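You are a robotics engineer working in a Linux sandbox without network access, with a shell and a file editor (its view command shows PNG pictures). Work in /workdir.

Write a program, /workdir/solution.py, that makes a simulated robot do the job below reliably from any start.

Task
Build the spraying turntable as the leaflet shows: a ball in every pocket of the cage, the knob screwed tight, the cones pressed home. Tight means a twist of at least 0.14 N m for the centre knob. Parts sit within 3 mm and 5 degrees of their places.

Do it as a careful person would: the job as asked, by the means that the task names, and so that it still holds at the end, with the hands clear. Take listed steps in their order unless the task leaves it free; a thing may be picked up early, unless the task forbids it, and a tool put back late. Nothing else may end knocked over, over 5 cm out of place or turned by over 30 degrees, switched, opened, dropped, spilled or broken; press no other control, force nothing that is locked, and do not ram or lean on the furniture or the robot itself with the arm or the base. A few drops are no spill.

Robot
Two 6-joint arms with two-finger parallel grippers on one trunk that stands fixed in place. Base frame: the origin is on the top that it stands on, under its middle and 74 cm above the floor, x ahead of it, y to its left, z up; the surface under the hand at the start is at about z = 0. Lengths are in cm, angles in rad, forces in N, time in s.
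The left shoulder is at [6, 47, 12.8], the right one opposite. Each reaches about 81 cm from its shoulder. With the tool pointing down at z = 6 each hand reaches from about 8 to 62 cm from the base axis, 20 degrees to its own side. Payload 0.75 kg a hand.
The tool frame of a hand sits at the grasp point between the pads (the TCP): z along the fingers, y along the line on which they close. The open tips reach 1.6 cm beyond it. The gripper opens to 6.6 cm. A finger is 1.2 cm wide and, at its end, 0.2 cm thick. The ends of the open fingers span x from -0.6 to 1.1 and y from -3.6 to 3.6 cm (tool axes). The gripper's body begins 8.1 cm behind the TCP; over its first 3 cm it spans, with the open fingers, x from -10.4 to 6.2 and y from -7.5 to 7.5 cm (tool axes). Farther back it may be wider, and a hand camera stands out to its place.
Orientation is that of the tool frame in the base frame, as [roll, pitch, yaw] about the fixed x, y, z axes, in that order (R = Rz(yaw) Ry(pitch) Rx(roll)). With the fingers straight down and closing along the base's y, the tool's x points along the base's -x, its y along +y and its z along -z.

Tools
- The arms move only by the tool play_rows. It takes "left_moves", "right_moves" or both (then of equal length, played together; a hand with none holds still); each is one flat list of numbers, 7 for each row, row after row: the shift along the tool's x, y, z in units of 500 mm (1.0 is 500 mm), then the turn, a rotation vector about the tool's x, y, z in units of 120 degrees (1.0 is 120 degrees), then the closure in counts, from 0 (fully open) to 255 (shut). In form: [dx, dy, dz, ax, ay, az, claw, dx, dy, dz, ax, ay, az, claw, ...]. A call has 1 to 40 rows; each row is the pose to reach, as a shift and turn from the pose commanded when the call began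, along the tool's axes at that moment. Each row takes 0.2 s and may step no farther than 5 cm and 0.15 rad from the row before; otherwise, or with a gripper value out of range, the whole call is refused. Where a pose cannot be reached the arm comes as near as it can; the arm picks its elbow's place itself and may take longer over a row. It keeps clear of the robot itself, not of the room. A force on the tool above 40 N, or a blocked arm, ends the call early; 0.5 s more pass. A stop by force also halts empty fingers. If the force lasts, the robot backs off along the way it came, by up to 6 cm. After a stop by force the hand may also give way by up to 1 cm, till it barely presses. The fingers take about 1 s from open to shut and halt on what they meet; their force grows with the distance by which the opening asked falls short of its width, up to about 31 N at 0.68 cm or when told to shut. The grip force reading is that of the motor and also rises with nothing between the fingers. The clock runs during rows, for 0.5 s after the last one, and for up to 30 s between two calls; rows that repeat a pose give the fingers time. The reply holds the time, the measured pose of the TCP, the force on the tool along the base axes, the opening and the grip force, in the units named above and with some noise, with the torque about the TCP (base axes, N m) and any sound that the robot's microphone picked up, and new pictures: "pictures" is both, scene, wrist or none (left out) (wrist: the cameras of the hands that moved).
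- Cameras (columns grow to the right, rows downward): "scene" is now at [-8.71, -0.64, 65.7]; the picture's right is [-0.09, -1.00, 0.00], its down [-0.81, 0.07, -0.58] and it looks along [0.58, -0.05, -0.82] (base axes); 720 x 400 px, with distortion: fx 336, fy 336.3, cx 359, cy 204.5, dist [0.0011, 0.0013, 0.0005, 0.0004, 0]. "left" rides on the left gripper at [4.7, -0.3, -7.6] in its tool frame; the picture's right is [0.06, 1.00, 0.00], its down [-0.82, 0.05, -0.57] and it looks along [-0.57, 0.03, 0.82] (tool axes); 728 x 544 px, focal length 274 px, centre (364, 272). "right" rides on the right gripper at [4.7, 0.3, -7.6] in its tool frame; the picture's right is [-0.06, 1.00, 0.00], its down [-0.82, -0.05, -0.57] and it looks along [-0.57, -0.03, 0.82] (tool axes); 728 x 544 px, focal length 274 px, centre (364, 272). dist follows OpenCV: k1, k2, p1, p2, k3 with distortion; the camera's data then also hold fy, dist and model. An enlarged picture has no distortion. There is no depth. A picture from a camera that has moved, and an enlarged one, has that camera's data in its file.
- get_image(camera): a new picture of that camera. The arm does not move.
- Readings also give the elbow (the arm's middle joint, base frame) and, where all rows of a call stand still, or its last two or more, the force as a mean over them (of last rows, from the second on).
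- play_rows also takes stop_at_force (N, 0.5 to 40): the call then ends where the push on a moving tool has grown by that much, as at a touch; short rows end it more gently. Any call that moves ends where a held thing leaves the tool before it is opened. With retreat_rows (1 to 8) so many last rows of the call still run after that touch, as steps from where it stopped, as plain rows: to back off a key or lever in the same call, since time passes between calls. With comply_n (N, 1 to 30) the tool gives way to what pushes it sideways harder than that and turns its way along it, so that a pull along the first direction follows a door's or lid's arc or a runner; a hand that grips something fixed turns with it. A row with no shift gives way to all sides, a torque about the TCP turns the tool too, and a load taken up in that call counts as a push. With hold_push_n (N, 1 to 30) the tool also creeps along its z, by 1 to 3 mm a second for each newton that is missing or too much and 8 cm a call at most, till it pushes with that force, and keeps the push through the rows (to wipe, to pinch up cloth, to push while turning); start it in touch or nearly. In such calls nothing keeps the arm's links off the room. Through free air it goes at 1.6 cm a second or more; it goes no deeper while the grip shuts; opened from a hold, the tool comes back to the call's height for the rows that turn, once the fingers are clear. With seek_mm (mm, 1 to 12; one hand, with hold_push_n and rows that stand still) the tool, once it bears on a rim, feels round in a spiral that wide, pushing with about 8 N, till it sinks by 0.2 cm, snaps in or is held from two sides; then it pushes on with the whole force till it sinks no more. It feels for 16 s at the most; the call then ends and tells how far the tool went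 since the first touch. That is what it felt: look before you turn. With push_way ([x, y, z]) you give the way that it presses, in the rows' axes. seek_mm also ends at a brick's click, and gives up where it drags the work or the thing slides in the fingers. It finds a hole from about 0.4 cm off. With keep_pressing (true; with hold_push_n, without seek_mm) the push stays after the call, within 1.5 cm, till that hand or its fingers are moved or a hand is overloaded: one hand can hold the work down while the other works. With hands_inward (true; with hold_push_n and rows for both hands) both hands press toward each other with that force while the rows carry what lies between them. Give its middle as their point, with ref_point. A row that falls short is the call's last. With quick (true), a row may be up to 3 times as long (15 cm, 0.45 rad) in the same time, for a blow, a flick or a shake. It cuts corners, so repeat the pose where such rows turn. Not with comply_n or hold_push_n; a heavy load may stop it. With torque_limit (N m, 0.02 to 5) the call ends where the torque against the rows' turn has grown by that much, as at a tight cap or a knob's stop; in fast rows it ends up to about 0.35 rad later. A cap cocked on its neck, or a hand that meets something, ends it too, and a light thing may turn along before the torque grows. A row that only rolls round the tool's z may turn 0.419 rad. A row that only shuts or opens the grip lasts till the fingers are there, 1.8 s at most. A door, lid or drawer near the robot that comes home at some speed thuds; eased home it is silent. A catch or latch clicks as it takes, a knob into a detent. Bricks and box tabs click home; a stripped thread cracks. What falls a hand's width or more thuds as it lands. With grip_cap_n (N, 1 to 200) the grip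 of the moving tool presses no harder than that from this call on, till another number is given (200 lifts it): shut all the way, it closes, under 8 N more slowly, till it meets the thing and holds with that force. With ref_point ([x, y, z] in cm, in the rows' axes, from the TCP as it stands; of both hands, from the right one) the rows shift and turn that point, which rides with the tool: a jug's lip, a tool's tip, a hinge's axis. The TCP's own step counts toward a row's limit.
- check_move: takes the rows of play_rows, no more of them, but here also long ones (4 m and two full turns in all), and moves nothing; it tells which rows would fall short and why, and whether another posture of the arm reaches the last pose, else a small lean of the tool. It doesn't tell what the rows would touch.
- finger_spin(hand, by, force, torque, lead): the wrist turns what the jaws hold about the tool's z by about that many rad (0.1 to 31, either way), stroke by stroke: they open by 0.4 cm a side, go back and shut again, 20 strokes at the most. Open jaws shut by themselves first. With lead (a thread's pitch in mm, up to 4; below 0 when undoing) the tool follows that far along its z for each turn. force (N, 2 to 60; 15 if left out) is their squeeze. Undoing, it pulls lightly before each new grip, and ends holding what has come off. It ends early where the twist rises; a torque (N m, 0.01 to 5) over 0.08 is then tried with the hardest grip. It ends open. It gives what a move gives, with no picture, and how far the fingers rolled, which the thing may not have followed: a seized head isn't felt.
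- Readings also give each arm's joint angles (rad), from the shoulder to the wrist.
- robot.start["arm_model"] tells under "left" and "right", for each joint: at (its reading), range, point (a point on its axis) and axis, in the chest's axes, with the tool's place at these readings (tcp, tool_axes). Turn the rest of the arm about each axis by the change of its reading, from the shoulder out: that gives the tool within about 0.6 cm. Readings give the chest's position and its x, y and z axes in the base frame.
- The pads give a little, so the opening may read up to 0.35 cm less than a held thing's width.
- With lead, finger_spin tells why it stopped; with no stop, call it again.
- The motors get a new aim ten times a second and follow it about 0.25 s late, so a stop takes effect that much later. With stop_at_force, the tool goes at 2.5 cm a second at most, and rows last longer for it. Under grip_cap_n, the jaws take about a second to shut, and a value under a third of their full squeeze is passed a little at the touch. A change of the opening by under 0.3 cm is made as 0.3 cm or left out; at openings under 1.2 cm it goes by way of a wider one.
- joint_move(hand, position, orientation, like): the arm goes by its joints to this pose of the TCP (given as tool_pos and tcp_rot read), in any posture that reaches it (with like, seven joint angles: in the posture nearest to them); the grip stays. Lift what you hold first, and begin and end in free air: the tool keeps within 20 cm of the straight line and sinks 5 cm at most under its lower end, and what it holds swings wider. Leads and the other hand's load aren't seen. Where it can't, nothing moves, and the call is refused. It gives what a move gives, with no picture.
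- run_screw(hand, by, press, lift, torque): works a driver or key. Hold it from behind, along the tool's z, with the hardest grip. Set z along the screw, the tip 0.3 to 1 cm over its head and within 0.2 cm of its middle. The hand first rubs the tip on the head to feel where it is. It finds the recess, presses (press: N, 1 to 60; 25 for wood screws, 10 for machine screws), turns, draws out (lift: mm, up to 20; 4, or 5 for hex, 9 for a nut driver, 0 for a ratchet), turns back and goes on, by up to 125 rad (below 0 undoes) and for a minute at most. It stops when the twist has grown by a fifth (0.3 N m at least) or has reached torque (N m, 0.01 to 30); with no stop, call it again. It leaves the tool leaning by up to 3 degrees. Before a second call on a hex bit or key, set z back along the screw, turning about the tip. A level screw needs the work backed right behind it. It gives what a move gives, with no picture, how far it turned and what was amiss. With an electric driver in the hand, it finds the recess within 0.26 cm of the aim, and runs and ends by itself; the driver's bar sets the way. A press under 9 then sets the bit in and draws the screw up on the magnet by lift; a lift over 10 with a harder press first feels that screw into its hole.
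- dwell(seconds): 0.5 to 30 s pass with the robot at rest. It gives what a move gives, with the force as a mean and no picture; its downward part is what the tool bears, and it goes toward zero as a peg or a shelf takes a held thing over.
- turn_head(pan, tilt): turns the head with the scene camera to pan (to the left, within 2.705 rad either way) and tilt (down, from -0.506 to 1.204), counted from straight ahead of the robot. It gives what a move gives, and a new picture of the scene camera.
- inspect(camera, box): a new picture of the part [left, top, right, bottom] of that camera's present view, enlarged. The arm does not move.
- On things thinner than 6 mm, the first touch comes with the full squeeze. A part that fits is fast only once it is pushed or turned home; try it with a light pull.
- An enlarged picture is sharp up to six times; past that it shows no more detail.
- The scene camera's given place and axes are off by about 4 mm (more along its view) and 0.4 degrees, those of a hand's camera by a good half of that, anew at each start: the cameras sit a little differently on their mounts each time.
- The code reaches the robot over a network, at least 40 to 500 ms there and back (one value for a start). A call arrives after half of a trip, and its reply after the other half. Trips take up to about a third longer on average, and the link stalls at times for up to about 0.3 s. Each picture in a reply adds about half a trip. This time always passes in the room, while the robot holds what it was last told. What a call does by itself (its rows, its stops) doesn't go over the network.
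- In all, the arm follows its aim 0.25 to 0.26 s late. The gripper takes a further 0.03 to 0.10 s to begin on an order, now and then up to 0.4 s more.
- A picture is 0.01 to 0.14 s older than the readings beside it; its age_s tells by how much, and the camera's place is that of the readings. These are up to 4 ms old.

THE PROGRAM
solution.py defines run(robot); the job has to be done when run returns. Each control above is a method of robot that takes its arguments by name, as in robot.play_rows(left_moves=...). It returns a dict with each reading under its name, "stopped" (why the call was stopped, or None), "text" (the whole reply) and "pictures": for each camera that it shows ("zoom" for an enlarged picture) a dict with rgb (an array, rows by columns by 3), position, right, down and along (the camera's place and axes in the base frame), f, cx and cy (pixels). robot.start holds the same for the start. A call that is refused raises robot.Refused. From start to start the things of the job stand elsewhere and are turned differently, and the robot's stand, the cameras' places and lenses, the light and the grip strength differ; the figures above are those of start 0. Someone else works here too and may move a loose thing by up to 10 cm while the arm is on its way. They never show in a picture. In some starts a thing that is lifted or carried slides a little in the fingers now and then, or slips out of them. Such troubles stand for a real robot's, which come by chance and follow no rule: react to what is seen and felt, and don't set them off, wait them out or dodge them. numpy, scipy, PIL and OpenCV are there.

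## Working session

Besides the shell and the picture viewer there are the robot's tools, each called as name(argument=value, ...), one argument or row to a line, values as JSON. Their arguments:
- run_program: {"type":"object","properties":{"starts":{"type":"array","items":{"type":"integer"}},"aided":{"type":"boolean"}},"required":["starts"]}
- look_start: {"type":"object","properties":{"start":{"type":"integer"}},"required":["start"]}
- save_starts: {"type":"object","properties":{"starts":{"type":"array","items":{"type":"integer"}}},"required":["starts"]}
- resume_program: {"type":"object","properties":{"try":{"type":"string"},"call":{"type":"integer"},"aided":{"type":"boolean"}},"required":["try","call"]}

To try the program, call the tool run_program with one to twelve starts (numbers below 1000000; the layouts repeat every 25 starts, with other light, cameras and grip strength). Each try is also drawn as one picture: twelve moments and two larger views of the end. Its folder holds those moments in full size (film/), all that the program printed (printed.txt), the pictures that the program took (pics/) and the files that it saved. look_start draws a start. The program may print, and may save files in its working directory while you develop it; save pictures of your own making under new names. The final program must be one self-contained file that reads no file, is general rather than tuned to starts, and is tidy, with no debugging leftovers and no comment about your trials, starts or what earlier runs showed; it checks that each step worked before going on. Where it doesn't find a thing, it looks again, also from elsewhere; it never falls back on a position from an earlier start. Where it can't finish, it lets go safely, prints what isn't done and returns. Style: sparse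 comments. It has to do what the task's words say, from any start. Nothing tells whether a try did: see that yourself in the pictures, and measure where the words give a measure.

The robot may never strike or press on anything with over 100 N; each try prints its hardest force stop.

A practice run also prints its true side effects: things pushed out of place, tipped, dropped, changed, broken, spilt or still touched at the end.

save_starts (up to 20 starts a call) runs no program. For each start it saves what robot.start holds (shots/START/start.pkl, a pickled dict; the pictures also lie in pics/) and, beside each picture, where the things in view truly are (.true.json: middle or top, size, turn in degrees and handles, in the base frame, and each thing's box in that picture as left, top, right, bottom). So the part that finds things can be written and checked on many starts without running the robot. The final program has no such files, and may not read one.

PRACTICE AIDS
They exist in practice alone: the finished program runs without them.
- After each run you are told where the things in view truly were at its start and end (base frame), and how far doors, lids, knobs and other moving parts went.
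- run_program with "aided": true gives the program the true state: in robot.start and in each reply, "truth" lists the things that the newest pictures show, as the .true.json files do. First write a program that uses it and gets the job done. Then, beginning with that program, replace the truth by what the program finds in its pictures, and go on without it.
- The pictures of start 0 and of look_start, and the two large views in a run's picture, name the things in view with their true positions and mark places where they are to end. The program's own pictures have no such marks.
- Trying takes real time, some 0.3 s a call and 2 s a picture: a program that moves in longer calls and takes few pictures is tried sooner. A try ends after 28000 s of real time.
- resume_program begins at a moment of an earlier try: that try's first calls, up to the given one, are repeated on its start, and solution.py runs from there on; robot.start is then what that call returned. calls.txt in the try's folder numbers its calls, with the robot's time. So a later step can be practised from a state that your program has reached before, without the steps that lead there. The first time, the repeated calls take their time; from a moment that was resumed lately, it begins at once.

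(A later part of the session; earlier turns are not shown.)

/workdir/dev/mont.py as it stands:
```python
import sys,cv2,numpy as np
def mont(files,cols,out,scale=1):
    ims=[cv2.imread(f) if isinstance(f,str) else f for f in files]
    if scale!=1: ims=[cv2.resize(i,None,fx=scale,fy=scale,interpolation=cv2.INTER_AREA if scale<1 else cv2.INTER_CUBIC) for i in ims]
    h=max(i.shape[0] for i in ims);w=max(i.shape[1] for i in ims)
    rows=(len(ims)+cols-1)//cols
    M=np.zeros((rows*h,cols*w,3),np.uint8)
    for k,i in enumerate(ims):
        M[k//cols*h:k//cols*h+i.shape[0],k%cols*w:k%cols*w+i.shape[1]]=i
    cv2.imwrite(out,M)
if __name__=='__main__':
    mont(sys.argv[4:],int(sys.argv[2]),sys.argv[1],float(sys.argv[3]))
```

```bash
cd /workdir && cat src/b_vision.py; cat runs/036_start104/calls.txt | awk 'NR<5'; ls runs/036_start104/pics | wc -l; ls runs/036_start104 runs/036_start119
```

```text
from a_geometry import *  #dev


# ---------------------------------------------------------------- fitting shapes to pictures

class Body:
    """A pose to be estimated, with a prior spread (cm, rad) along its own axes."""

    def __init__(self, T, spread=(0,) * 6, parent=None):
        self.T, self.prior, self.parent = T.copy(), T.copy(), parent
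        self.spread, self.cov = np.array(spread, float), None

    def world(self):
        return self.T if self.parent is None else self.parent.world() @ self.T

    def chain(self):
        return [self] + (self.parent.chain() if self.parent else [])


def camera_pose(picture):
    axes = np.array([picture[k] for k in ('right', 'down', 'along')]).T
    return frame(picture['position'], Rotation.from_matrix(axes).as_matrix())


class View:
    """A picture, and its camera as a body that rides on a carrier."""

    def __init__(self, picture, carrier=None, carrier_read=np.eye(4), gains=1.0):
        rgb = np.ascontiguousarray(picture['rgb'])
        self.f, self.c = picture['f'], np.array([picture['cx'], picture['cy']], float)
        if 'dist' in picture:
            K = np.array([[self.f, 0, self.c[0]], [0, picture.get('fy', self.f), self.c[1]], [0, 0, 1]])
            square = K.copy()
            square[1, 1] = self.f
            rgb = cv2.undistort(rgb, K, np.array(picture['dist'], float), None, square)
        self.c -= 0.5
        self.rgb = cv2.GaussianBlur((rgb * gains).astype(np.float32), (0, 0), 0.7)
        self.body = Body(inv(carrier_read) @ camera_pose(picture), parent=carrier)

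    def project(self, points):
        q = apply(inv(self.body.world()), points)
        return q[..., :2] / np.maximum(q[..., 2:], 1e-3) * self.f + self.c

    def eye(self):
        return self.body.world()[:3, 3]

    def at_height(self, point, z):
        """The point at height z on the same line of sight."""
        eye = self.eye()
        return eye + (point - eye) * (z - eye[2]) / (point[..., 2:] - eye[2])

    def inside(self, uv, margin=0):
        return ((uv >= margin) & (uv <= np.array(self.rgb.shape[1::-1]) - 1 - margin)).all(-1)

    def sample(self, uv):
        flat = uv.reshape(-1, uv.shape[-2], 2).astype(np.float32)
        out = cv2.remap(self.rgb, flat, None, cv2.INTER_LINEAR, borderMode=cv2.BORDER_REPLICATE)
        return out.reshape(uv.shape[:-1] + (3,))

    def colours(self, point, *radii):
        """r, g and b on circles about a point, as the camera sees it."""
        circles = np.concatenate([ring(24, r) for r in radii]) @ swing(Z, unit(self.eye() - point)).T
        return self.sample(self.project(point + circles)).T + 1

    def paste(self, tiles, corner, size, f):
        """Become a sharper picture, pieced together from enlargements."""
        def warp(view, image):
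            k = f / view.f
            return cv2.warpAffine(image, np.c_[k * np.eye(2), -corner * f - k * view.c], tuple((size * f).astype(int)))

        coarse = warp(self, self.rgb)
        total, weight = coarse * 1e-3, 1e-3
        for tile in tiles:
            inner = np.pad(np.ones(tile.rgb.shape[:2], np.uint8), 1)
            image, w = warp(tile, tile.rgb), warp(tile, cv2.distanceTransform(inner, cv2.DIST_L1, 3)[1:-1, 1:-1]) ** 2
            shared = w[::8, ::8] > 4
            gain = np.median(coarse[::8, ::8][shared] / (image[::8, ::8][shared] + 1), 0)
            total, weight = total + image * gain * w[..., None], weight + w[..., None]
        self.rgb, self.f, self.c = total / weight, f, -corner * f


class Shape:
    """A part as upright cone frustums (x, y, z0, r0, z1, r1) and the edges that show on it.

    rims are circles (x, y, z, r, cue); outline is the cue of the first `outlined` solids' silhouette.
    A cue weighs r, g and b so that their sum falls across the edge, going outward; ANY takes every edge.
    """

    def __init__(self, solids, rims=(), outline=None, outlined=None, symmetry=1):
        self.solids, self.rims, self.outline, self.symmetry = np.array(solids, float), rims, outline, symmetry
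        self.outlined = self.solids[:outlined]

    def hides(self, eye, points, start=0.0):
        x, y, z0, r0, z1, r1 = self.solids.T[:, :, None]
        d = eye - points
        dz = np.where(abs(d[:, 2]) < 1e-9, 1e-9, d[:, 2])
        a, b = (z0 - points[:, 2]) / dz, (z1 - points[:, 2]) / dz
        lo, hi = np.maximum(np.minimum(a, b), start), np.minimum(np.maximum(a, b), 1)
        slope = (r1 - r0) / (z1 - z0)
        px, py, r, dr = points[:, 0] - x, points[:, 1] - y, r0 + slope * (points[:, 2] - z0), slope * dz
        qa, qb = d[:, 0] ** 2 + d[:, 1] ** 2 - dr ** 2, px * d[:, 0] + py * d[:, 1] - r * dr
        mid = np.clip(-qb / np.where(abs(qa) < 1e-9, 1e-9, qa), lo, np.maximum(lo, hi))
        least = np.min([(qa * t + 2 * qb) * t for t in (lo, mid, hi)], 0) + px ** 2 + py ** 2 - r ** 2
        return ((hi > lo) & (least < 0)).any(0)

    def edges(self, eye, spacing):
        """Visible edge points, their tangents, outward directions and cues."""
        def circle(x, y, z, r):
            out = ring(int(np.clip(2 * np.pi * r / spacing, 12, 160)), 1)
            return [x, y, z] + r * out, np.cross(Z, out), out

        found = []
        for x, y, z, r, cue in self.rims:
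            P, T, N = circle(x, y, z, r)
            keep = ~self.hides(eye, P + 0.02 * Z)
            found.append((P[keep], T[keep], N[keep], np.tile(cue, (keep.sum(), 1))))
        if self.outline is not None:
            parts = [circle(*c) for c in {(s[0], s[1], *s[k:k + 2]) for s in self.outlined for k in (2, 4)}]
            for x, y, z0, r0, z1, r1 in self.outlined:
                e = eye - [x, y, z0]
                cos = (r0 + (r1 - r0) / (z1 - z0) * e[2]) / (np.hypot(*e[:2]) + 1e-9)
                for side in (-1, 1) if abs(cos) < 1 else ():
                    out = about(Z, np.arctan2(e[1], e[0]) + side * np.arccos(cos))[0:3, 0]
                    A, B = [x, y, z0] + r0 * out, [x, y, z1] + r1 * out
                    n = max(1, int(norm(B - A) / spacing))
                    t = (np.arange(n)[:, None] + 0.5) / n
                    parts.append((A + t * (B - A), np.tile(unit(B - A), (n, 1)), np.tile(out, (n, 1))))
            P, T, N = (np.concatenate(a) for a in zip(*parts))
            across = unit(np.cross(T, eye - P))
            across *= np.sign((across * N).sum(1))[:, None]
            keep = ~self.hides(eye, P + 0.01 * across, -9.0)
            found.append((P[keep], T[keep], across[keep], np.tile(self.outline, (keep.sum(), 1))))
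        return [np.concatenate(a) for a in zip(*found)]


class Sphere:
    def __init__(self, radius):
        self.radius = radius

    def hides(self, eye, points):
        return norm(np.cross(points, unit(eye - points))) < self.radius

    def edges(self, eye, spacing):
        sight, sin = unit(eye), min(self.radius / norm(eye), 0.99)
        out = ring(int(np.clip(2 * np.pi * self.radius / spacing, 32, 160)), 1) @ swing(Z, sight).T
        points = self.radius * (sin * sight + np.sqrt(1 - sin ** 2) * out)
        return points, np.cross(sight, out), out, np.tile(ANY, (len(out), 1))


def outline(view, shape, body, blockers=()):
    """The shape's visible edge points, with their pixels, tangents, normals and cues."""
    W, eye = body.world(), view.eye()
    P, T, N, cue = shape.edges(apply(inv(W), eye), 4 * norm(eye - W[:3, 3]) / view.f)
    world = apply(W, P)
    uv = view.project(world)
    tangent = unit(view.project(apply(W, P + 0.01 * T)) - uv)
    normal = tangent[:, ::-1] * [1, -1]
    normal *= np.sign(((view.project(apply(W, P + 0.01 * N)) - uv) * normal).sum(1))[:, None]
    keep = view.inside(uv, 4)
    for other, at in blockers:
        back = inv(at.world())
        keep &= ~other.hides(apply(back, eye), apply(back, world))
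    return [a[keep] for a in (P, uv, tangent, normal, cue)]


def contrast(view, uv, tangent, normal, cue, gap):
    """How well edges show at these pixels, from 0 to 1."""
    across, along = (view.sample(uv - gap * d) - view.sample(uv + gap * d) for d in (normal, tangent))
    fall = np.maximum((across * cue).sum(-1), 0) if cue.any() else norm(across) / 2
    return (fall / (fall + norm(along) + 4)).mean(-1)


def slide(view, shape, T, span):
    """Try the outline at every place within span across the line of sight; gives the best score and pose."""
    _, uv, *edge = (a[::1 + len(a) // 90] for a in outline(view, shape, Body(T)))
    if len(uv) < 12:
        return 0.0, T
    C = view.body.world()
    scale = view.f / apply(inv(C), T[:3, 3])[2]
    steps = np.linspace(-span, span, 2 * min(int(span * scale), 24) + 1) * scale
    shifts = np.stack(np.meshgrid(steps, steps), -1).reshape(-1, 2)
    score = contrast(view, uv + shifts[:, None], *edge, max(1.2, steps[1] - steps[0]))
    return score.max(), shifted(T, C[:3, :2] @ shifts[score.argmax()] / scale)


def spin(view, shape, T):
    """The turn of a disc about its axis in which its seats show best, empty or taken."""
    if shape not in SEATINGS:
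        return T
    seats, looks = SEATINGS[shape]
    angles = around(48 * len(seats)) - np.pi / len(seats)
    gap = max(0.2 * view.f / norm(T[:3, 3] - view.eye()), 1.5)

    def score(place):
        edges = [outline(view, look, Body(place @ frame(lift * Z)))[1:] for look, lift in looks]
        return max(contrast(view, *edge, gap) if len(edge[0]) else 0 for edge in edges)

    scores = np.reshape([score(place) for place in T @ frame(R=about(Z, angles)) @ frame(seats[0])], (-1, 48))
    return T @ frame(R=about(Z, angles[np.argmax(scores.sum(0) - 0.1 * abs(angles[:48]))]))


def trace(view, shape, body, reach, blockers=()):
    """The picture's edges near the shape's: model points, their pixels and normals, and how many were sought."""
    P, uv, tangent, normal, cue = outline(view, shape, body, blockers)
    if not len(P):
        return P, uv, normal, 0
    s = np.arange(-reach - 1.5, reach + 1.6, 0.5)
    line = uv[:, None] + s[:, None] * normal[:, None]
    colour = sum(view.sample(line + k * tangent[:, None]) for k in (-1.2, 0, 1.2)) / 3
    change = colour[:, :-4] - colour[:, 4:]
    fall = (change * cue[:, None]).sum(2) if cue.any() else norm(change) / 2
    a, b, c, s = fall[:, :-2], fall[:, 1:-1], fall[:, 2:], s[3:-3]
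    score = np.where((b >= a) & (b > c) & (b > 4), np.sqrt(abs(b)), 0) * np.exp(-0.5 * (s / reach) ** 2)
    rows, best = np.arange(len(P)), score.argmax(1)
    a, b, c = a[rows, best], b[rows, best], c[rows, best]
    offset = s[best] + 0.25 * (a - c) / np.minimum(a - 2 * b + c, -1e-6)
    ok = score[rows, best] > 0
    return P[ok], (uv + offset[:, None] * normal)[ok], normal[ok], len(P)


def fit(sights, reaches=(10, 6, 3, 2, 2)):
    """Move all free bodies till the shapes lie on the edges in the pictures.

    A sight is (view, shape, body[, blockers]). Gives, for each, the share of its edge points that agree.
    """
    bodies = []
    for view, _, body, *_ in sights:
        bodies += [b for b in dict.fromkeys(body.chain() + view.body.chain()) if b.spread.any() and b not in bodies]
    spread = np.concatenate([b.spread for b in bodies])
    for reach in reaches:
        traces = [trace(view, shape, body, reach, *rest) for view, shape, body, *rest in sights]
        for scale in (reach / 2, reach / 3, reach / 4):
            away = np.concatenate([twist(inv(b.prior) @ b.T) for b in bodies]) / np.maximum(spread, 1e-9)
            H, g, shares = np.eye(len(spread)), -away * (spread > 0), []
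            for (view, _, body, *_), (P, uv, normal, sought) in zip(sights, traces):
                world, C = apply(body.world(), P), view.body.world()
                q = apply(inv(C), world)
                error = ((uv - view.project(world)) * normal).sum(1)
                grad = np.c_[normal, -(normal * q[:, :2]).sum(1) / q[:, 2]] * view.f / q[:, 2:] @ C[:3, :3].T
                J = np.zeros((len(P), len(bodies), 6))
                for k, b in enumerate(bodies):
                    B, sign = b.world(), (b in body.chain()) - (b in view.body.chain())
                    if sign:
                        J[:, k] = sign * np.c_[grad @ B[:3, :3], np.cross(world - B[:3, 3], grad) @ B[:3, :3]]
                J = J.reshape(len(P), len(spread)) * spread
                w = 1 / (1 + (error / scale) ** 2) ** 2 / (2 * scale) ** 2
                H += J.T @ (J * w[:, None])
                g += J.T @ (w * error)
                shares.append((abs(error) < 1).sum() / max(sought, 20))
            for b, step in zip(bodies, (np.linalg.solve(H, g) * spread).reshape(-1, 6)):
                b.T = b.T @ untwist(step)
    cov = inv(H) * np.outer(spread, spread)
    for k, b in enumerate(bodies):
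        b.cov = cov[6 * k:6 * k + 6, 6 * k:6 * k + 6]
    return shares


def best_fit(views, shape, guesses, spread, reaches, parent=None):
    """Fit the shape from each guess; gives the best share of agreeing edges and its pose."""
    bodies = [Body(T, spread, parent) for T in guesses]
    shares = [np.mean(fit([(view, shape, body) for view in views], reaches)) for body in bodies]
    return max(shares), bodies[np.argmax(shares)].T


# ---------------------------------------------------------------- the parts

ANY, LIGHT = np.zeros(3), np.ones(3) / 3
BLUE, YELLOW, GREEN = np.array([-0.7, 0, 0.7]), np.array([0.4, 0.3, -0.7]), np.array([-1.2, 2.4, -1.2])
POCKETS, SOCKETS = ring(8, 6.4, 1.25), ring(4, 6.8, 2.0)
PEG = 0.95
BASE = Shape([(0, 0, 0, 9.5, 1.4, 9.5), (0, 0, 1.4, 0.75, 6.7, 0.75), (0, 0, 6.7, 0.4, 7.6, 0.4)],
             [(0, 0, 1.4, 5.49, -LIGHT), (0, 0, 1.4, 7.31, LIGHT)], -GREEN, 1)
CAGE = Shape([(0, 0, 0, 8.3, 0.9, 8.3), (0, 0, 0.9, 1.9, 2.4, 1.9)],
             [(x, y, 0.9, 1.27, -BLUE) for x, y, _ in POCKETS] + [(0, 0, 2.4, 0.82, -LIGHT)], BLUE, 1, 8)
PLATTER = Shape([(0, 0, 0, 9.8, 0.9, 9.8), (0, 0, 0.9, 1.9, 2.7, 1.9)]
                + [(x, y, 0.9, 1.2, z, 1.2) for x, y, z in SOCKETS],
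                [(*socket, r, cue) for socket in SOCKETS for r, cue in ((0.535, -LIGHT), (1.19, LIGHT))]
                + [(0, 0, 2.7, 0.8, -LIGHT), (0, 0, 2.7, 1.91, LIGHT), (0, 0, 0.9, 9.79, LIGHT)], LIGHT, 1, 4)
BALL = Sphere(1.25)
KNOB = Shape([(0, 0, 0, 1.55, 1.55, 1.55), (0, 0, 1.55, 1.55, 1.8, 1.35)], outline=-LIGHT - GREEN)
CONE = Shape([(0, 0, 0, 0.41, 0.28, 0.5), (0, 0, 0.28, 0.5, PEG, 0.5), (0, 0, PEG, 1.3, 2.5, 1.3),
              (0, 0, 2.5, 1.3, 5.18, 0.19), (0, 0, 5.18, 0.19, 5.3, 0.1)], outline=YELLOW)
POCKET = Shape([(0, 0, -1, 1.27, 0, 1.27)], [(0, 0, 0, 1.27, -BLUE)])
SOCKET = Shape([(0, 0, -1, 1.2, 0, 1.2)], [(0, 0, 0, 0.535, -LIGHT), (0, 0, 0, 1.19, LIGHT)])
SEATINGS = {CAGE: (POCKETS, [(POCKET, -0.35), (BALL, 0)]), PLATTER: (SOCKETS, [(SOCKET, 0), (CONE, 0.2 - PEG)])}
1 1.9 s joint_move
2 3.4 s joint_move
3 4.7 s turn_head
4 5.0 s inspect
332
runs/036_start104:
calls.txt
film
film.png
pics
printed.txt
solution.py

runs/036_start119:
calls.txt
film
film.png
pics
printed.txt
solution.py
```

View /workdir/runs/036_start104/film/04_193s.png

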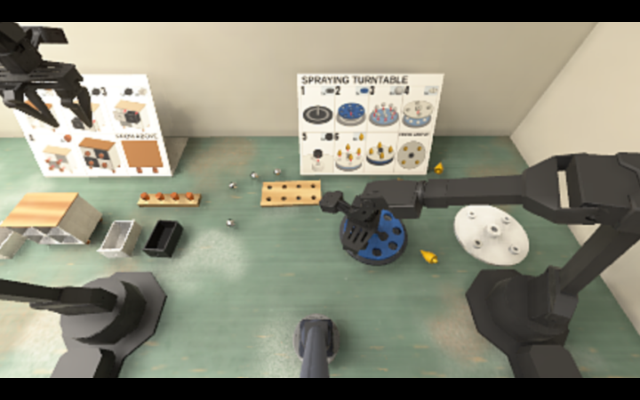

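```bash
cd /workdir && awk '$2>185 && $2<300' runs/036_start104/calls.txt | awk '{printf "%s:%s:%s ", $1,$2,$4} END{print ""}'; ls runs/036_start104/pics | grep png | tr '\n' ' ' | cut -c1-2200
```

```text
125:186.0:play_rows 126:187.9:play_rows 127:190.1:play_rows 128:190.2:inspect 129:190.7:get_image 130:192.2:play_rows 131:193.4:play_rows 132:194.4:play_rows 133:196.2:play_rows 134:197.5:play_rows 135:201.1:play_rows 136:205.0:play_rows 137:205.1:get_image 138:206.6:play_rows 139:207.8:play_rows 140:208.9:play_rows 141:210.0:play_rows 142:210.9:play_rows 143:212.2:play_rows 144:213.8:play_rows 145:217.4:play_rows 146:217.5:inspect 147:217.9:get_image 148:219.3:play_rows 149:220.3:play_rows 150:221.5:play_rows 151:222.5:play_rows 152:224.3:play_rows 153:227.8:play_rows 154:227.9:get_image 155:229.6:play_rows 156:230.8:play_rows 157:232.0:play_rows 158:233.7:play_rows 159:242.3:play_rows 160:244.1:play_rows 161:244.2:inspect 162:244.6:get_image 163:245.9:play_rows 164:246.9:play_rows 165:247.9:play_rows 166:249.5:play_rows 167:250.5:play_rows 168:252.3:play_rows 169:255.4:play_rows 170:257.2:play_rows 171:263.9:play_rows 172:264.7:joint_move 173:265.8:turn_head 174:266.0:inspect 175:266.1:inspect 176:266.3:inspect 177:266.5:inspect 178:266.6:inspect 179:266.8:inspect 180:270.4:inspect 181:275.1:play_rows 182:275.2:get_image 183:276.9:play_rows 184:278.1:play_rows 185:279.3:play_rows 186:281.1:play_rows 187:285.4:play_rows 188:285.5:inspect 189:285.9:get_image 190:287.6:play_rows 191:288.7:play_rows 192:289.9:play_rows 193:291.6:play_rows 194:292.6:play_rows 195:294.4:play_rows 196:297.8:play_rows 197:297.9:get_image 198:299.7:play_rows 
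000_left.png 000_right.png 000_scene.png 003_scene.png 004_zoom.png 005_zoom.png 006_zoom.png 007_zoom.png 008_zoom.png 009_zoom.png 010_zoom.png 013_left.png 014_left.png 016_left.png 019_left.png 021_left.png 024_left.png 026_left.png 029_left.png 033_right.png 034_right.png 037_right.png 040_right.png 042_right.png 045_right.png 047_right.png 050_right.png 052_right.png 066_zoom.png 067_right.png 081_scene.png 082_zoom.png 083_zoom.png 084_zoom.png 085_zoom.png 086_zoom.png 087_zoom.png 088_zoom.png 091_right.png 098_zoom.png 099_right.png 106_right.png 113_zoom.png 114_right.png 121_right.png 131_zoom.png 132_right.png 141_right.png 151_zoom.png 152_right.png 162_left.png 172_zoom.png 173_left.png 180_left.png 189_zoom.png 190_left.png 202_scene.png 203_zoom.png 204_zoom.png 205_zoom.png 206_zoom.png 207_zoom.png 208_zoom.png 209_zoom.png 211_left.png 218_zoom.png 219_left.png 228_left.png 236_zoom.png 237_left.png 248_scene.png 249_zoom.png 250_zoom.png 251_zoom.png 252_zoom.png 253_zoom.png 254_zoom.png 255_zoom.png 257_right.png 267_zoom.png 268_right.png 284_scene.png 285_zoom.png 286_zoom.png 287_zoom.png 288_zoom.png 289_zoom.png 290_zoom.png 291_zoom.png 293_right.png 295_right.png 298_right.png 300_right.png 303_left.png 305_left.png 308_left.png 311_right.png 313_right.png 315_right.png 319_left.png 321_left.png 323_left.png 327_right.png 329_right.png 338_scene.png 339_zoom.png 340_zoom.png 341_zoom.png 342_zoom.png 343_zoom.png 344_zoom.png 345_zoom.png 348_zoom.png 349_right.png 367_zoom.png 368_right.png 370_scene.png 371_zoom.png 372_zoom.png 373_zoom.png 374_zoom.png 375_zoom.png 376_zoom.png 377_zoom.png 381_zoom.png 382_right.png 396_zoom.png 407_zoom.png 417_zoom.png 427_zoom.png 440_zoom.png 449_zoom.png 459_zoom.png 495_scene.png 496_zoom.png 497_zoom.png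 498_zoom.png 499_zoom.png 500_zoom.png 501_zoom.png 502_zoom.png 504_right.png 510_zoom.png 511_right.png 526_zoom.png 539_right.png 546_zoom.png 547_right.png 564_zoom.png 576_right.png 588_right.png 594_zoom.png 595_right.png 610_zoom.png 623_right.png 631_zoom.png 632_right.png 649_zoom.png 663_scene.png 664_zoom.png 665_zoom.png 666_zoom.png 667_zoom.png 668_zoom.png 669_zoom.png 670
```

```bash
cd /workdir && P=runs/036_start104/pics; python3 dev/mont.py /tmp/m.png 3 0.6 $P/151_zoom.png $P/172_zoom.png $P/173_left.png $P/189_zoom.png $P/190_left.png $P/202_scene.png $P/218_zoom.png $P/236_zoom.png $P/248_scene.png $P/267_zoom.png $P/268_right.png $P/284_scene.png
```

```text
(no output)
```

View /tmp/m.png

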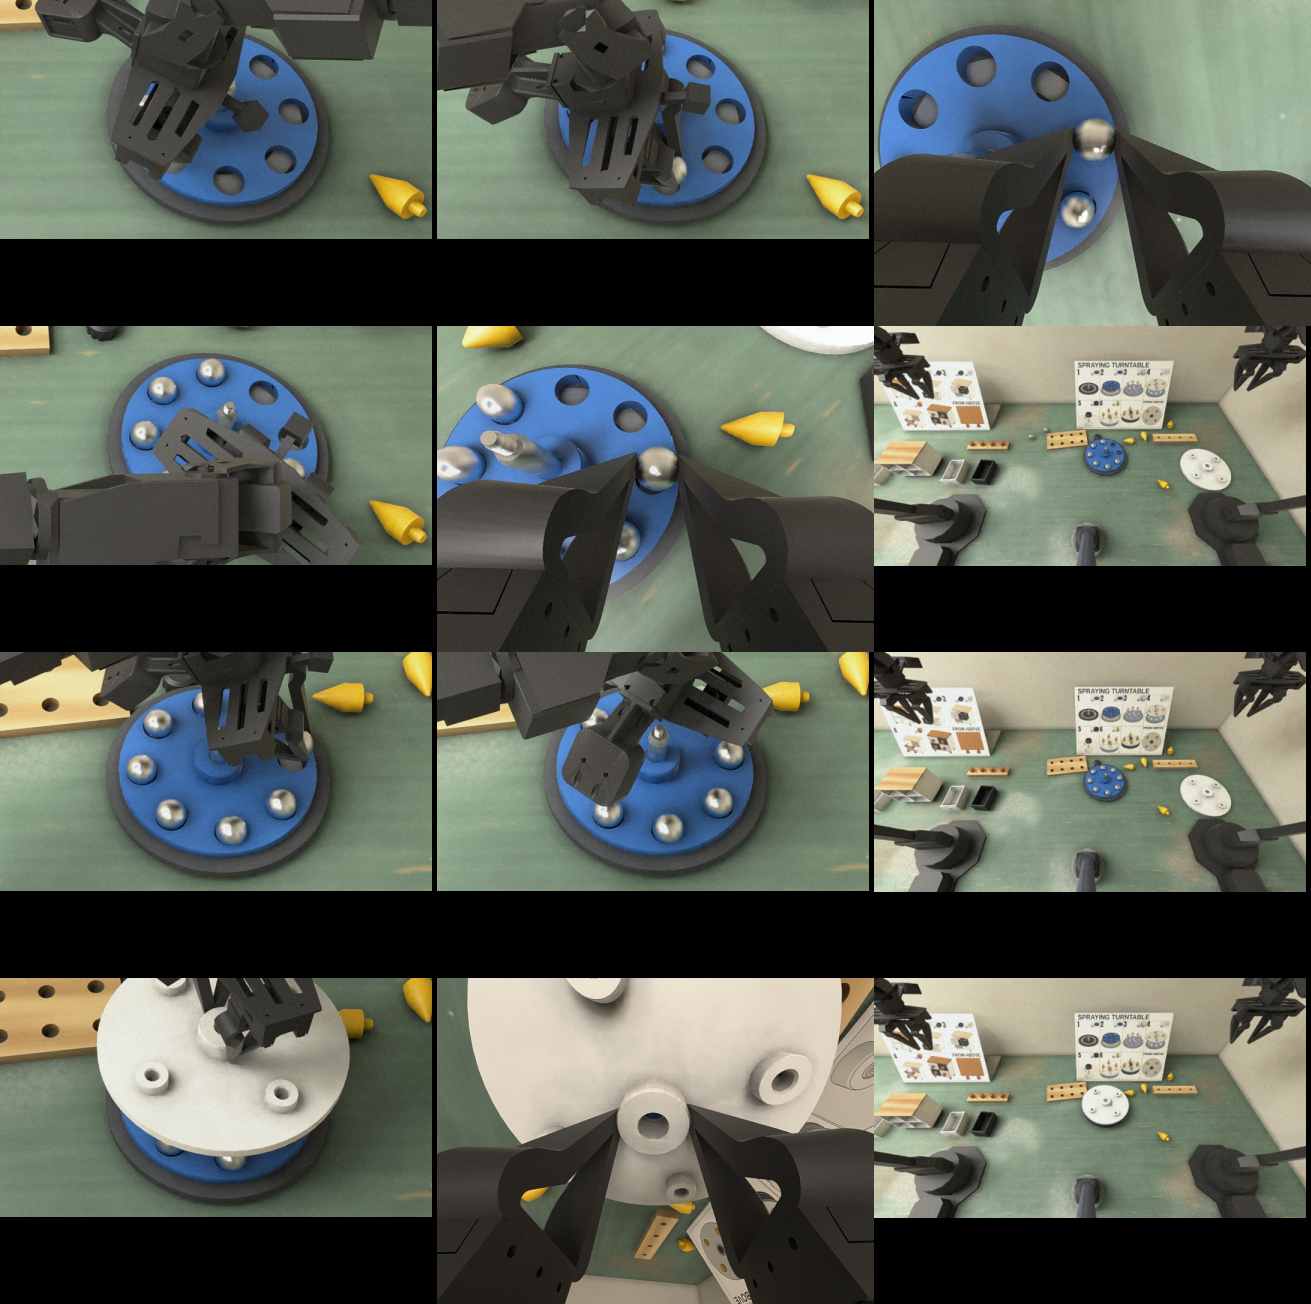

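```bash
cd /workdir && ls runs/036_start119/pics | grep png | tr '\n' ' ' | cut -c1-2600; echo; grep -n turn_head runs/036_start119/calls.txt | tr '\n' ' '
```

```text
000_left.png 000_right.png 000_scene.png 003_scene.png 004_zoom.png 005_zoom.png 006_zoom.png 007_zoom.png 008_zoom.png 009_zoom.png 010_zoom.png 014_left.png 015_left.png 018_left.png 020_left.png 023_left.png 026_left.png 028_left.png 031_left.png 035_right.png 036_right.png 039_right.png 042_right.png 044_right.png 047_right.png 049_right.png 052_right.png 056_left.png 065_zoom.png 066_left.png 084_scene.png 085_zoom.png 086_zoom.png 087_zoom.png 088_zoom.png 089_zoom.png 090_zoom.png 091_zoom.png 094_right.png 101_zoom.png 102_right.png 109_right.png 116_zoom.png 117_right.png 126_left.png 133_zoom.png 134_left.png 143_left.png 150_zoom.png 151_left.png 157_left.png 164_zoom.png 165_left.png 172_left.png 181_zoom.png 182_left.png 191_left.png 198_zoom.png 199_left.png 206_left.png 214_zoom.png 215_left.png 224_scene.png 225_zoom.png 226_zoom.png 227_zoom.png 228_zoom.png 229_zoom.png 230_zoom.png 231_zoom.png 233_right.png 242_zoom.png 243_right.png 257_scene.png 258_zoom.png 259_zoom.png 260_zoom.png 261_zoom.png 262_zoom.png 263_zoom.png 264_zoom.png 266_left.png 279_left.png 288_zoom.png 289_left.png 302_zoom.png 303_left.png 314_zoom.png 315_left.png 327_zoom.png 328_left.png 342_zoom.png 351_scene.png 352_zoom.png 353_zoom.png 354_zoom.png 355_zoom.png 356_zoom.png 357_zoom.png 358_zoom.png 360_left.png 363_right.png 366_right.png 368_right.png 371_left.png 373_left.png 375_left.png 379_right.png 381_right.png 383_right.png 386_left.png 388_left.png 390_left.png 393_left.png 395_left.png 397_left.png 399_scene.png 400_zoom.png 401_zoom.png 402_zoom.png 403_zoom.png 404_zoom.png 405_zoom.png 406_zoom.png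 408_left.png 411_right.png 413_right.png 416_right.png 419_left.png 421_left.png 423_left.png 426_right.png 428_right.png 431_right.png 434_left.png 436_left.png 438_left.png 440_left.png 442_left.png 445_left.png 447_scene.png 448_zoom.png 449_zoom.png 450_zoom.png 451_zoom.png 452_zoom.png 453_zoom.png 454_zoom.png 456_left.png 459_right.png 461_right.png 463_right.png 467_left.png 469_left.png 471_left.png 474_right.png 476_right.png 478_right.png 482_left.png 484_left.png 486_left.png 488_left.png 490_left.png 492_left.png 494_scene.png 495_zoom.png 496_zoom.png 497_zoom.png 498_zoom.png 499_zoom.png 500_zoom.png 501_zoom.png 503_left.png 506_right.png 508_right.png 510_right.png 514_left.png 516_left.png 518_left.png 521_right.png 523_right.png 525_right.png 528_left.png 530_left.png 532_left.png 535_left.png 537_left.png 539_left.png 541_scene.png 542_zoom.png 543_zoom.png 544_zoom.png 545_zoom.png 546_zoom.png 547_zoom.png 548_zoom.png 550

3:3 5.1 s turn_head 67:67 125.2 s turn_head 192:192 313.7 s turn_head 223:223 359.6 s turn_head 311:311 501.9 s turn_head 356:356 616.4 s turn_head 401:401 730.5 s turn_head 446:446 845.6 s turn_head 491:491 961.4 s turn_head 527:527 1043.3 s turn_head 572:572 1157.4 s turn_head 
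```

```bash
cd /workdir && P=runs/036_start119/pics; python3 dev/mont.py /tmp/m.png 3 0.6 $P/266_left.png $P/279_left.png $P/288_zoom.png $P/289_left.png $P/302_zoom.png $P/303_left.png $P/314_zoom.png $P/315_left.png $P/327_zoom.png $P/328_left.png $P/342_zoom.png $P/358_zoom.png; awk '$1>222 && $1<312' runs/036_start119/calls.txt | awk '{printf "%s:%s:%s ", $1,$2,substr($4,1,4)} END{print ""}'
```

```text
223:359.6:turn 224:359.9:insp 225:360.2:insp 226:360.6:insp 227:360.9:insp 228:361.3:insp 229:361.6:insp 230:364.0:insp 231:370.5:play 232:370.7:get_ 233:372.6:play 234:373.9:play 235:375.0:play 236:376.3:play 237:378.2:play 238:382.3:play 239:383.8:play 240:384.9:play 241:386.0:play 242:387.9:play 243:389.9:play 244:390.1:get_ 245:392.0:play 246:393.3:play 247:394.6:play 248:396.5:play 249:398.7:play 250:400.8:play 251:402.7:play 252:402.9:insp 253:403.6:get_ 254:405.0:play 255:406.1:play 256:407.3:play 257:409.4:play 258:411.4:play 259:413.9:play 260:416.2:play 261:418.9:play 262:420.0:play 263:422.4:play 264:424.3:play 265:424.5:insp 266:425.1:get_ 267:426.5:play 268:427.6:play 269:429.7:play 270:431.8:play 271:434.3:play 272:436.9:play 273:439.4:play 274:440.5:play 275:442.6:play 276:444.5:play 277:444.7:insp 278:445.4:get_ 279:446.7:play 280:447.8:play 281:449.9:play 282:452.0:play 283:454.5:play 284:456.9:play 285:459.5:play 286:460.6:play 287:462.7:play 288:464.6:play 289:464.8:insp 290:465.5:get_ 291:466.8:play 292:467.9:play 293:469.0:play 294:471.1:play 295:473.0:play 296:475.6:play 297:478.1:play 298:480.6:play 299:482.7:play 300:483.8:play 301:486.0:play 302:488.0:play 303:488.2:insp 304:490.0:play 305:491.1:play 306:492.6:play 307:493.7:play 308:494.8:play 309:496.1:play 310:500.7:play 311:501.9:turn 
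```

View /tmp/m.png

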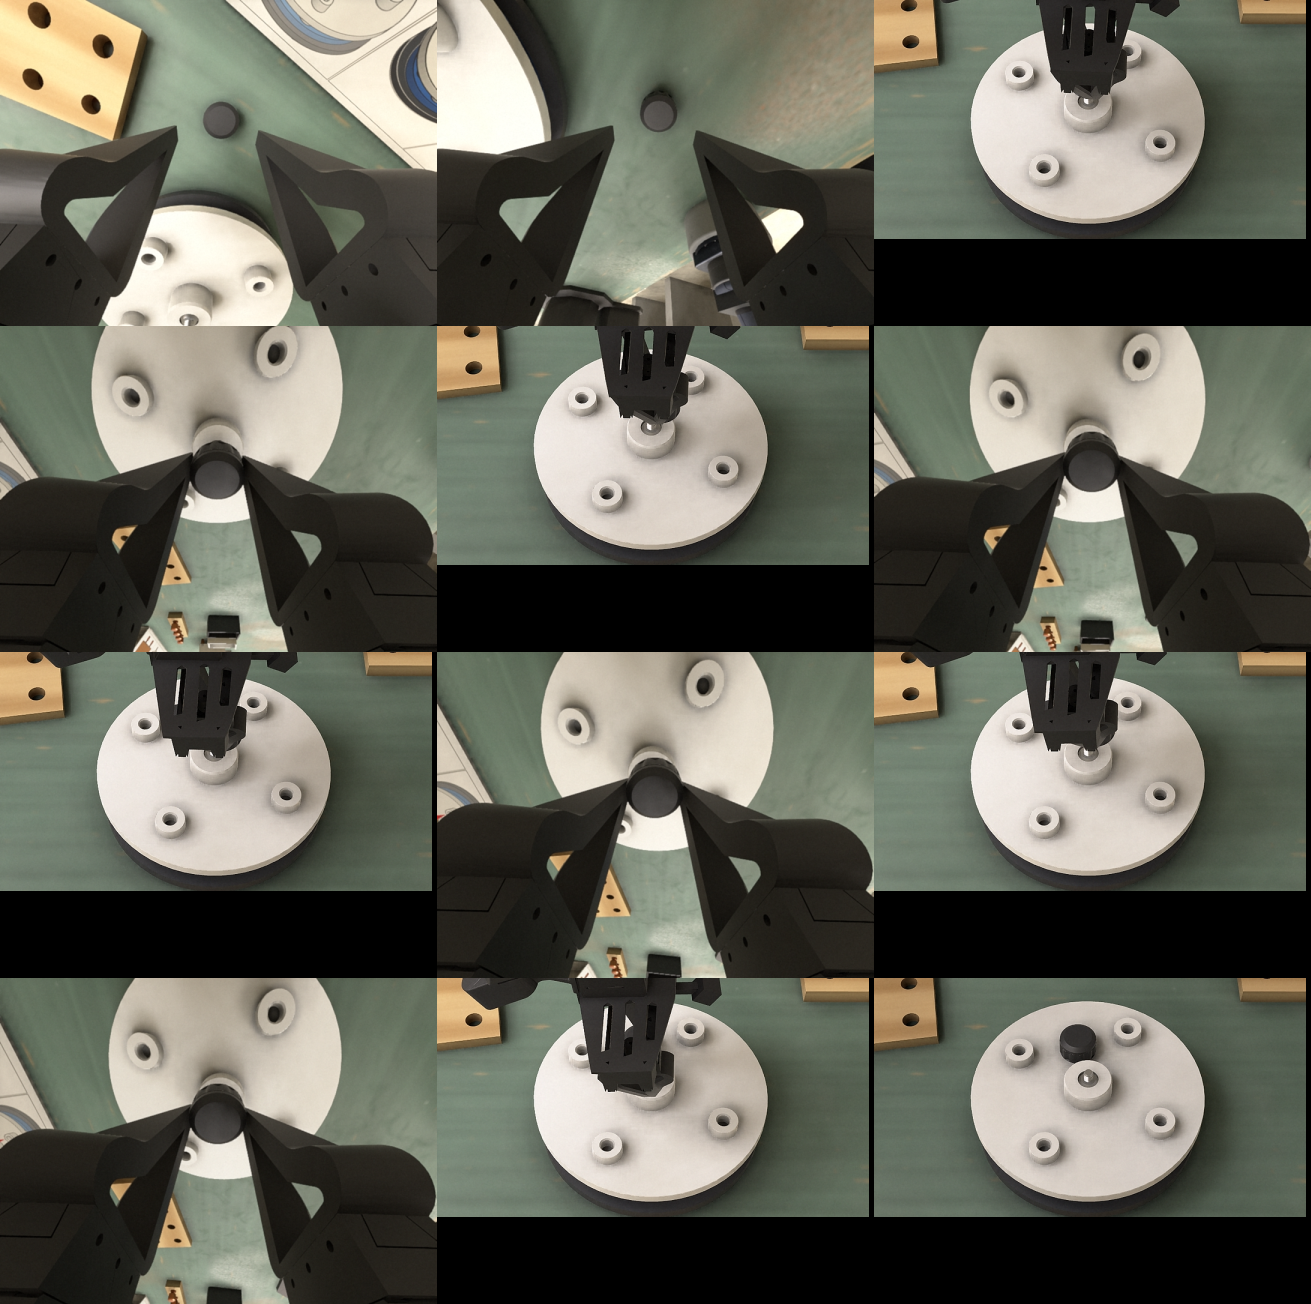

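```bash
cd /workdir && cp -r src src_bak4 && python3 dev/build.py dev && cat dev/build.py | head -60 && cat dev/tr.py | head -50
```

```text
import sys,glob,re
mode=sys.argv[1]
lines=[l for f in sorted(glob.glob('/workdir/src/[a-z]_*.py')) for l in open(f).read().splitlines(True)]
lines=[l for l in lines if not re.match(r'from [a-z]_\w+ import',l)]
if mode=='final':
    s=''.join(l for l in lines if not l.rstrip().endswith('#dev'))
    s=re.sub(r'\n{4,}','\n\n\n',s).rstrip()+'\n'
else:
    s=''.join(lines)+open('/workdir/dev/tail.py').read()
    if len(sys.argv)>2: s+=open(sys.argv[2]).read()
compile(s,'solution.py','exec'); open('/workdir/solution.py','w').write(s)
"""usage: tr.py run_start from to side [name]: calls, tool pose, truth of the nearest such thing"""
import sys,pickle,numpy as np
from scipy.spatial.transform import Rotation
np.set_printoptions(precision=1,suppress=True)
L=pickle.load(open('/workdir/runs/%s/log.pkl'%sys.argv[1].replace('_','_start'),'rb')); a,b=int(sys.argv[2]),int(sys.argv[3]); side=sys.argv[4]; name=sys.argv[5] if len(sys.argv)>5 else ''
off=int(sys.argv[6]) if len(sys.argv)>6 else 0
p=None
for i,(n,k,r) in enumerate(L):
    i+=off
    if side+'_tool_pos' in r: p=np.array(r[side+'_tool_pos'])
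    if a<=i<=b:
        T=r.get('truth') or []; T=T['things'] if isinstance(T,dict) else T
        c=sorted([t for t in T if name in t['name'] and 'block' not in t['name'] and 'board' not in t['name']],key=lambda t:np.linalg.norm(t['centre']-p))[:1]
        m=k.get(side+'_moves')
        print(i,n[:5],len(m)//7 if m else '',r.get('clock',''),p,r.get(side+'_width',''),r.get(side+'_ft_force',''),[(t['centre'],t.get('tilt')) for t in c],r.get('heard',''),(r.get('stopped') or '')[:50])
```

run_program(
  starts=[104,119],
  aided=true,
)

```text
start 104: the program ran to its end; ended at 906 s after 570 calls; force stops 0; side effects: tt knob is still touched; picture: runs/037_start104/film.png
truly, at the start (base frame, cm): ball cage middle [18.0, 12.3, 1.2], turned -175.0 degrees; turntable platter middle [27.1, -49.4, 1.4], turned -11.0 degrees; steel ball middle [48.4, 20.4, 1.3], turned -73.0 degrees; steel ball middle [33.0, 8.8, 1.3], turned 2.0 degrees; steel ball middle [44.2, 26.6, 1.3], turned -4.0 degrees; steel ball middle [22.7, 0.4, 1.3], turned -91.0 degrees; steel ball middle [44.9, -12.6, 1.3], turned 173.0 degrees; steel ball middle [39.3, 5.4, 2.2], turned 28.0 degrees; steel ball middle [30.3, 24.7, 1.3], turned 90.0 degrees; steel ball middle [50.1, 12.9, 1.3], turned 87.0 degrees; centre knob middle [40.4, -6.8, 0.9], turned 66.0 degrees; paint cone middle [44.0, -26.9, 1.3], turned -177.0 degrees; paint cone middle [41.3, -19.3, 1.3], turned 87.0 degrees; paint cone middle [51.6, -41.4, 1.3], turned -24.0 degrees; paint cone middle [19.9, -29.8, 1.1], turned 32.0 degrees; turntable base middle [27.0, -16.0, 3.8], turned -90.0 degrees
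truly, at the end (base frame, cm): turntable platter middle [30.7, -10.2, 5.3], turned 22.0 degrees; centre knob middle [30.1, -9.9, 10.7], turned 59.0 degrees; paint cone middle [44.0, -26.9, 1.3], turned -177.0 degrees; paint cone middle [41.3, -19.3, 1.3], turned 87.0 degrees; paint cone middle [19.9, -29.8, 1.1], turned 32.0 degrees; turntable base middle [30.7, -10.3, 3.8], turned -83.0 degrees; ball board middle [41.5, 7.8, 0.6], turned -88.0 degrees; turntable leaflet middle [59.3, -15.7, 13.3], turned -90.0 degrees; copper knob middle [39.0, 51.8, 2.2], turned 90.0 degrees; copper knob middle [39.0, 47.3, 2.2], turned 90.0 degrees; copper knob middle [39.0, 42.8, 2.2], turned 90.0 degrees; copper knob middle [39.0, 38.3, 2.2], turned 90.0 degrees; knob block middle [39.0, 45.0, 0.8], turned -90.0 degrees; chest frame middle [28.6, 69.0, 5.8], turned -90.0 degrees; white mini drawer middle [25.2, 53.2, 2.2], turned -88.0 degrees; black mini drawer middle [25.1, 41.6, 2.2], turned -95.0 degrees
Setback: the turntable is not where it was
Setback: the right arm stopped in row 1 (right hand): the held thing left the tool; the commanded pose is now the measured one
Setback: the knob is not where it was
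Setback: no loose knob is to be found
Setback: the knob is not where it was
Setback: the knob is not where it was
Setback: the knob is not where it was
Setback: the knob does not take the thread
Setback: the knob does not take the thread
Setback: the knob cannot be brought to its place in this grip
Not done: the knob screwed tight, the cones pressed home

start 119: the program ran to its end; ended at 829 s after 508 calls; force stops 0; side effects: none; picture: runs/037_start119/film.png
truly, at the start (base frame, cm): ball cage middle [22.7, 22.2, 1.2], turned -167.0 degrees; turntable platter middle [20.1, -28.1, 1.4], turned 169.0 degrees; steel ball middle [62.1, 28.3, 1.3], turned 36.0 degrees; steel ball middle [41.4, 23.6, 2.5], turned -39.0 degrees; steel ball middle [52.9, 37.5, 1.3], turned -30.0 degrees; steel ball middle [38.2, 43.6, 1.3], turned -126.0 degrees; steel ball middle [47.4, 37.3, 1.3], turned -67.0 degrees; steel ball middle [46.2, 20.9, 2.2], turned 99.0 degrees; steel ball middle [40.3, -17.1, 1.3], turned 45.0 degrees; steel ball middle [48.1, -7.8, 1.3], turned 33.0 degrees; centre knob middle [47.3, 5.8, 0.9], turned 144.0 degrees; paint cone middle [64.6, -35.2, 1.3], turned -133.0 degrees; paint cone middle [39.7, -29.9, 1.3], turned -91.0 degrees; paint cone middle [43.5, -41.2, 1.3], turned 137.0 degrees; paint cone middle [54.6, -31.1, 1.1], turned -179.0 degrees; turntable base middle [32.0, -1.0, 3.8], turned -90.0 degrees
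truly, at the end (base frame, cm): ball cage middle [32.0, -0.9, 2.6], turned 118.0 degrees; turntable platter middle [32.0, -1.0, 5.3], turned 103.0 degrees; centre knob middle [32.0, -0.9, 7.6], turned 21.0 degrees; paint cone middle [28.4, -6.7, 7.6], turned 111.0 degrees; paint cone middle [26.2, 2.6, 7.6], turned 147.0 degrees; paint cone middle [37.8, -4.5, 7.6], turned -34.0 degrees; paint cone middle [35.5, 4.8, 7.6], turned -155.0 degrees; copper knob middle [44.0, 53.3, 2.2], turned 90.0 degrees; copper knob middle [44.0, 57.8, 2.2], turned 90.0 degrees; black mini drawer middle [30.1, 56.6, 2.2], turned -95.0 degrees; copper knob middle [44.0, 62.3, 2.2], turned 90.0 degrees; knob block middle [44.0, 60.0, 0.8], turned -90.0 degrees; copper knob middle [44.0, 66.8, 2.2], turned 90.0 degrees; white mini drawer middle [30.2, 68.2, 2.2], turned -88.0 degrees; cone block middle [48.0, -26.0, 0.8], turned -90.0 degrees; chest frame middle [33.6, 84.0, 5.8], turned -90.0 degrees
The turntable is built.
```

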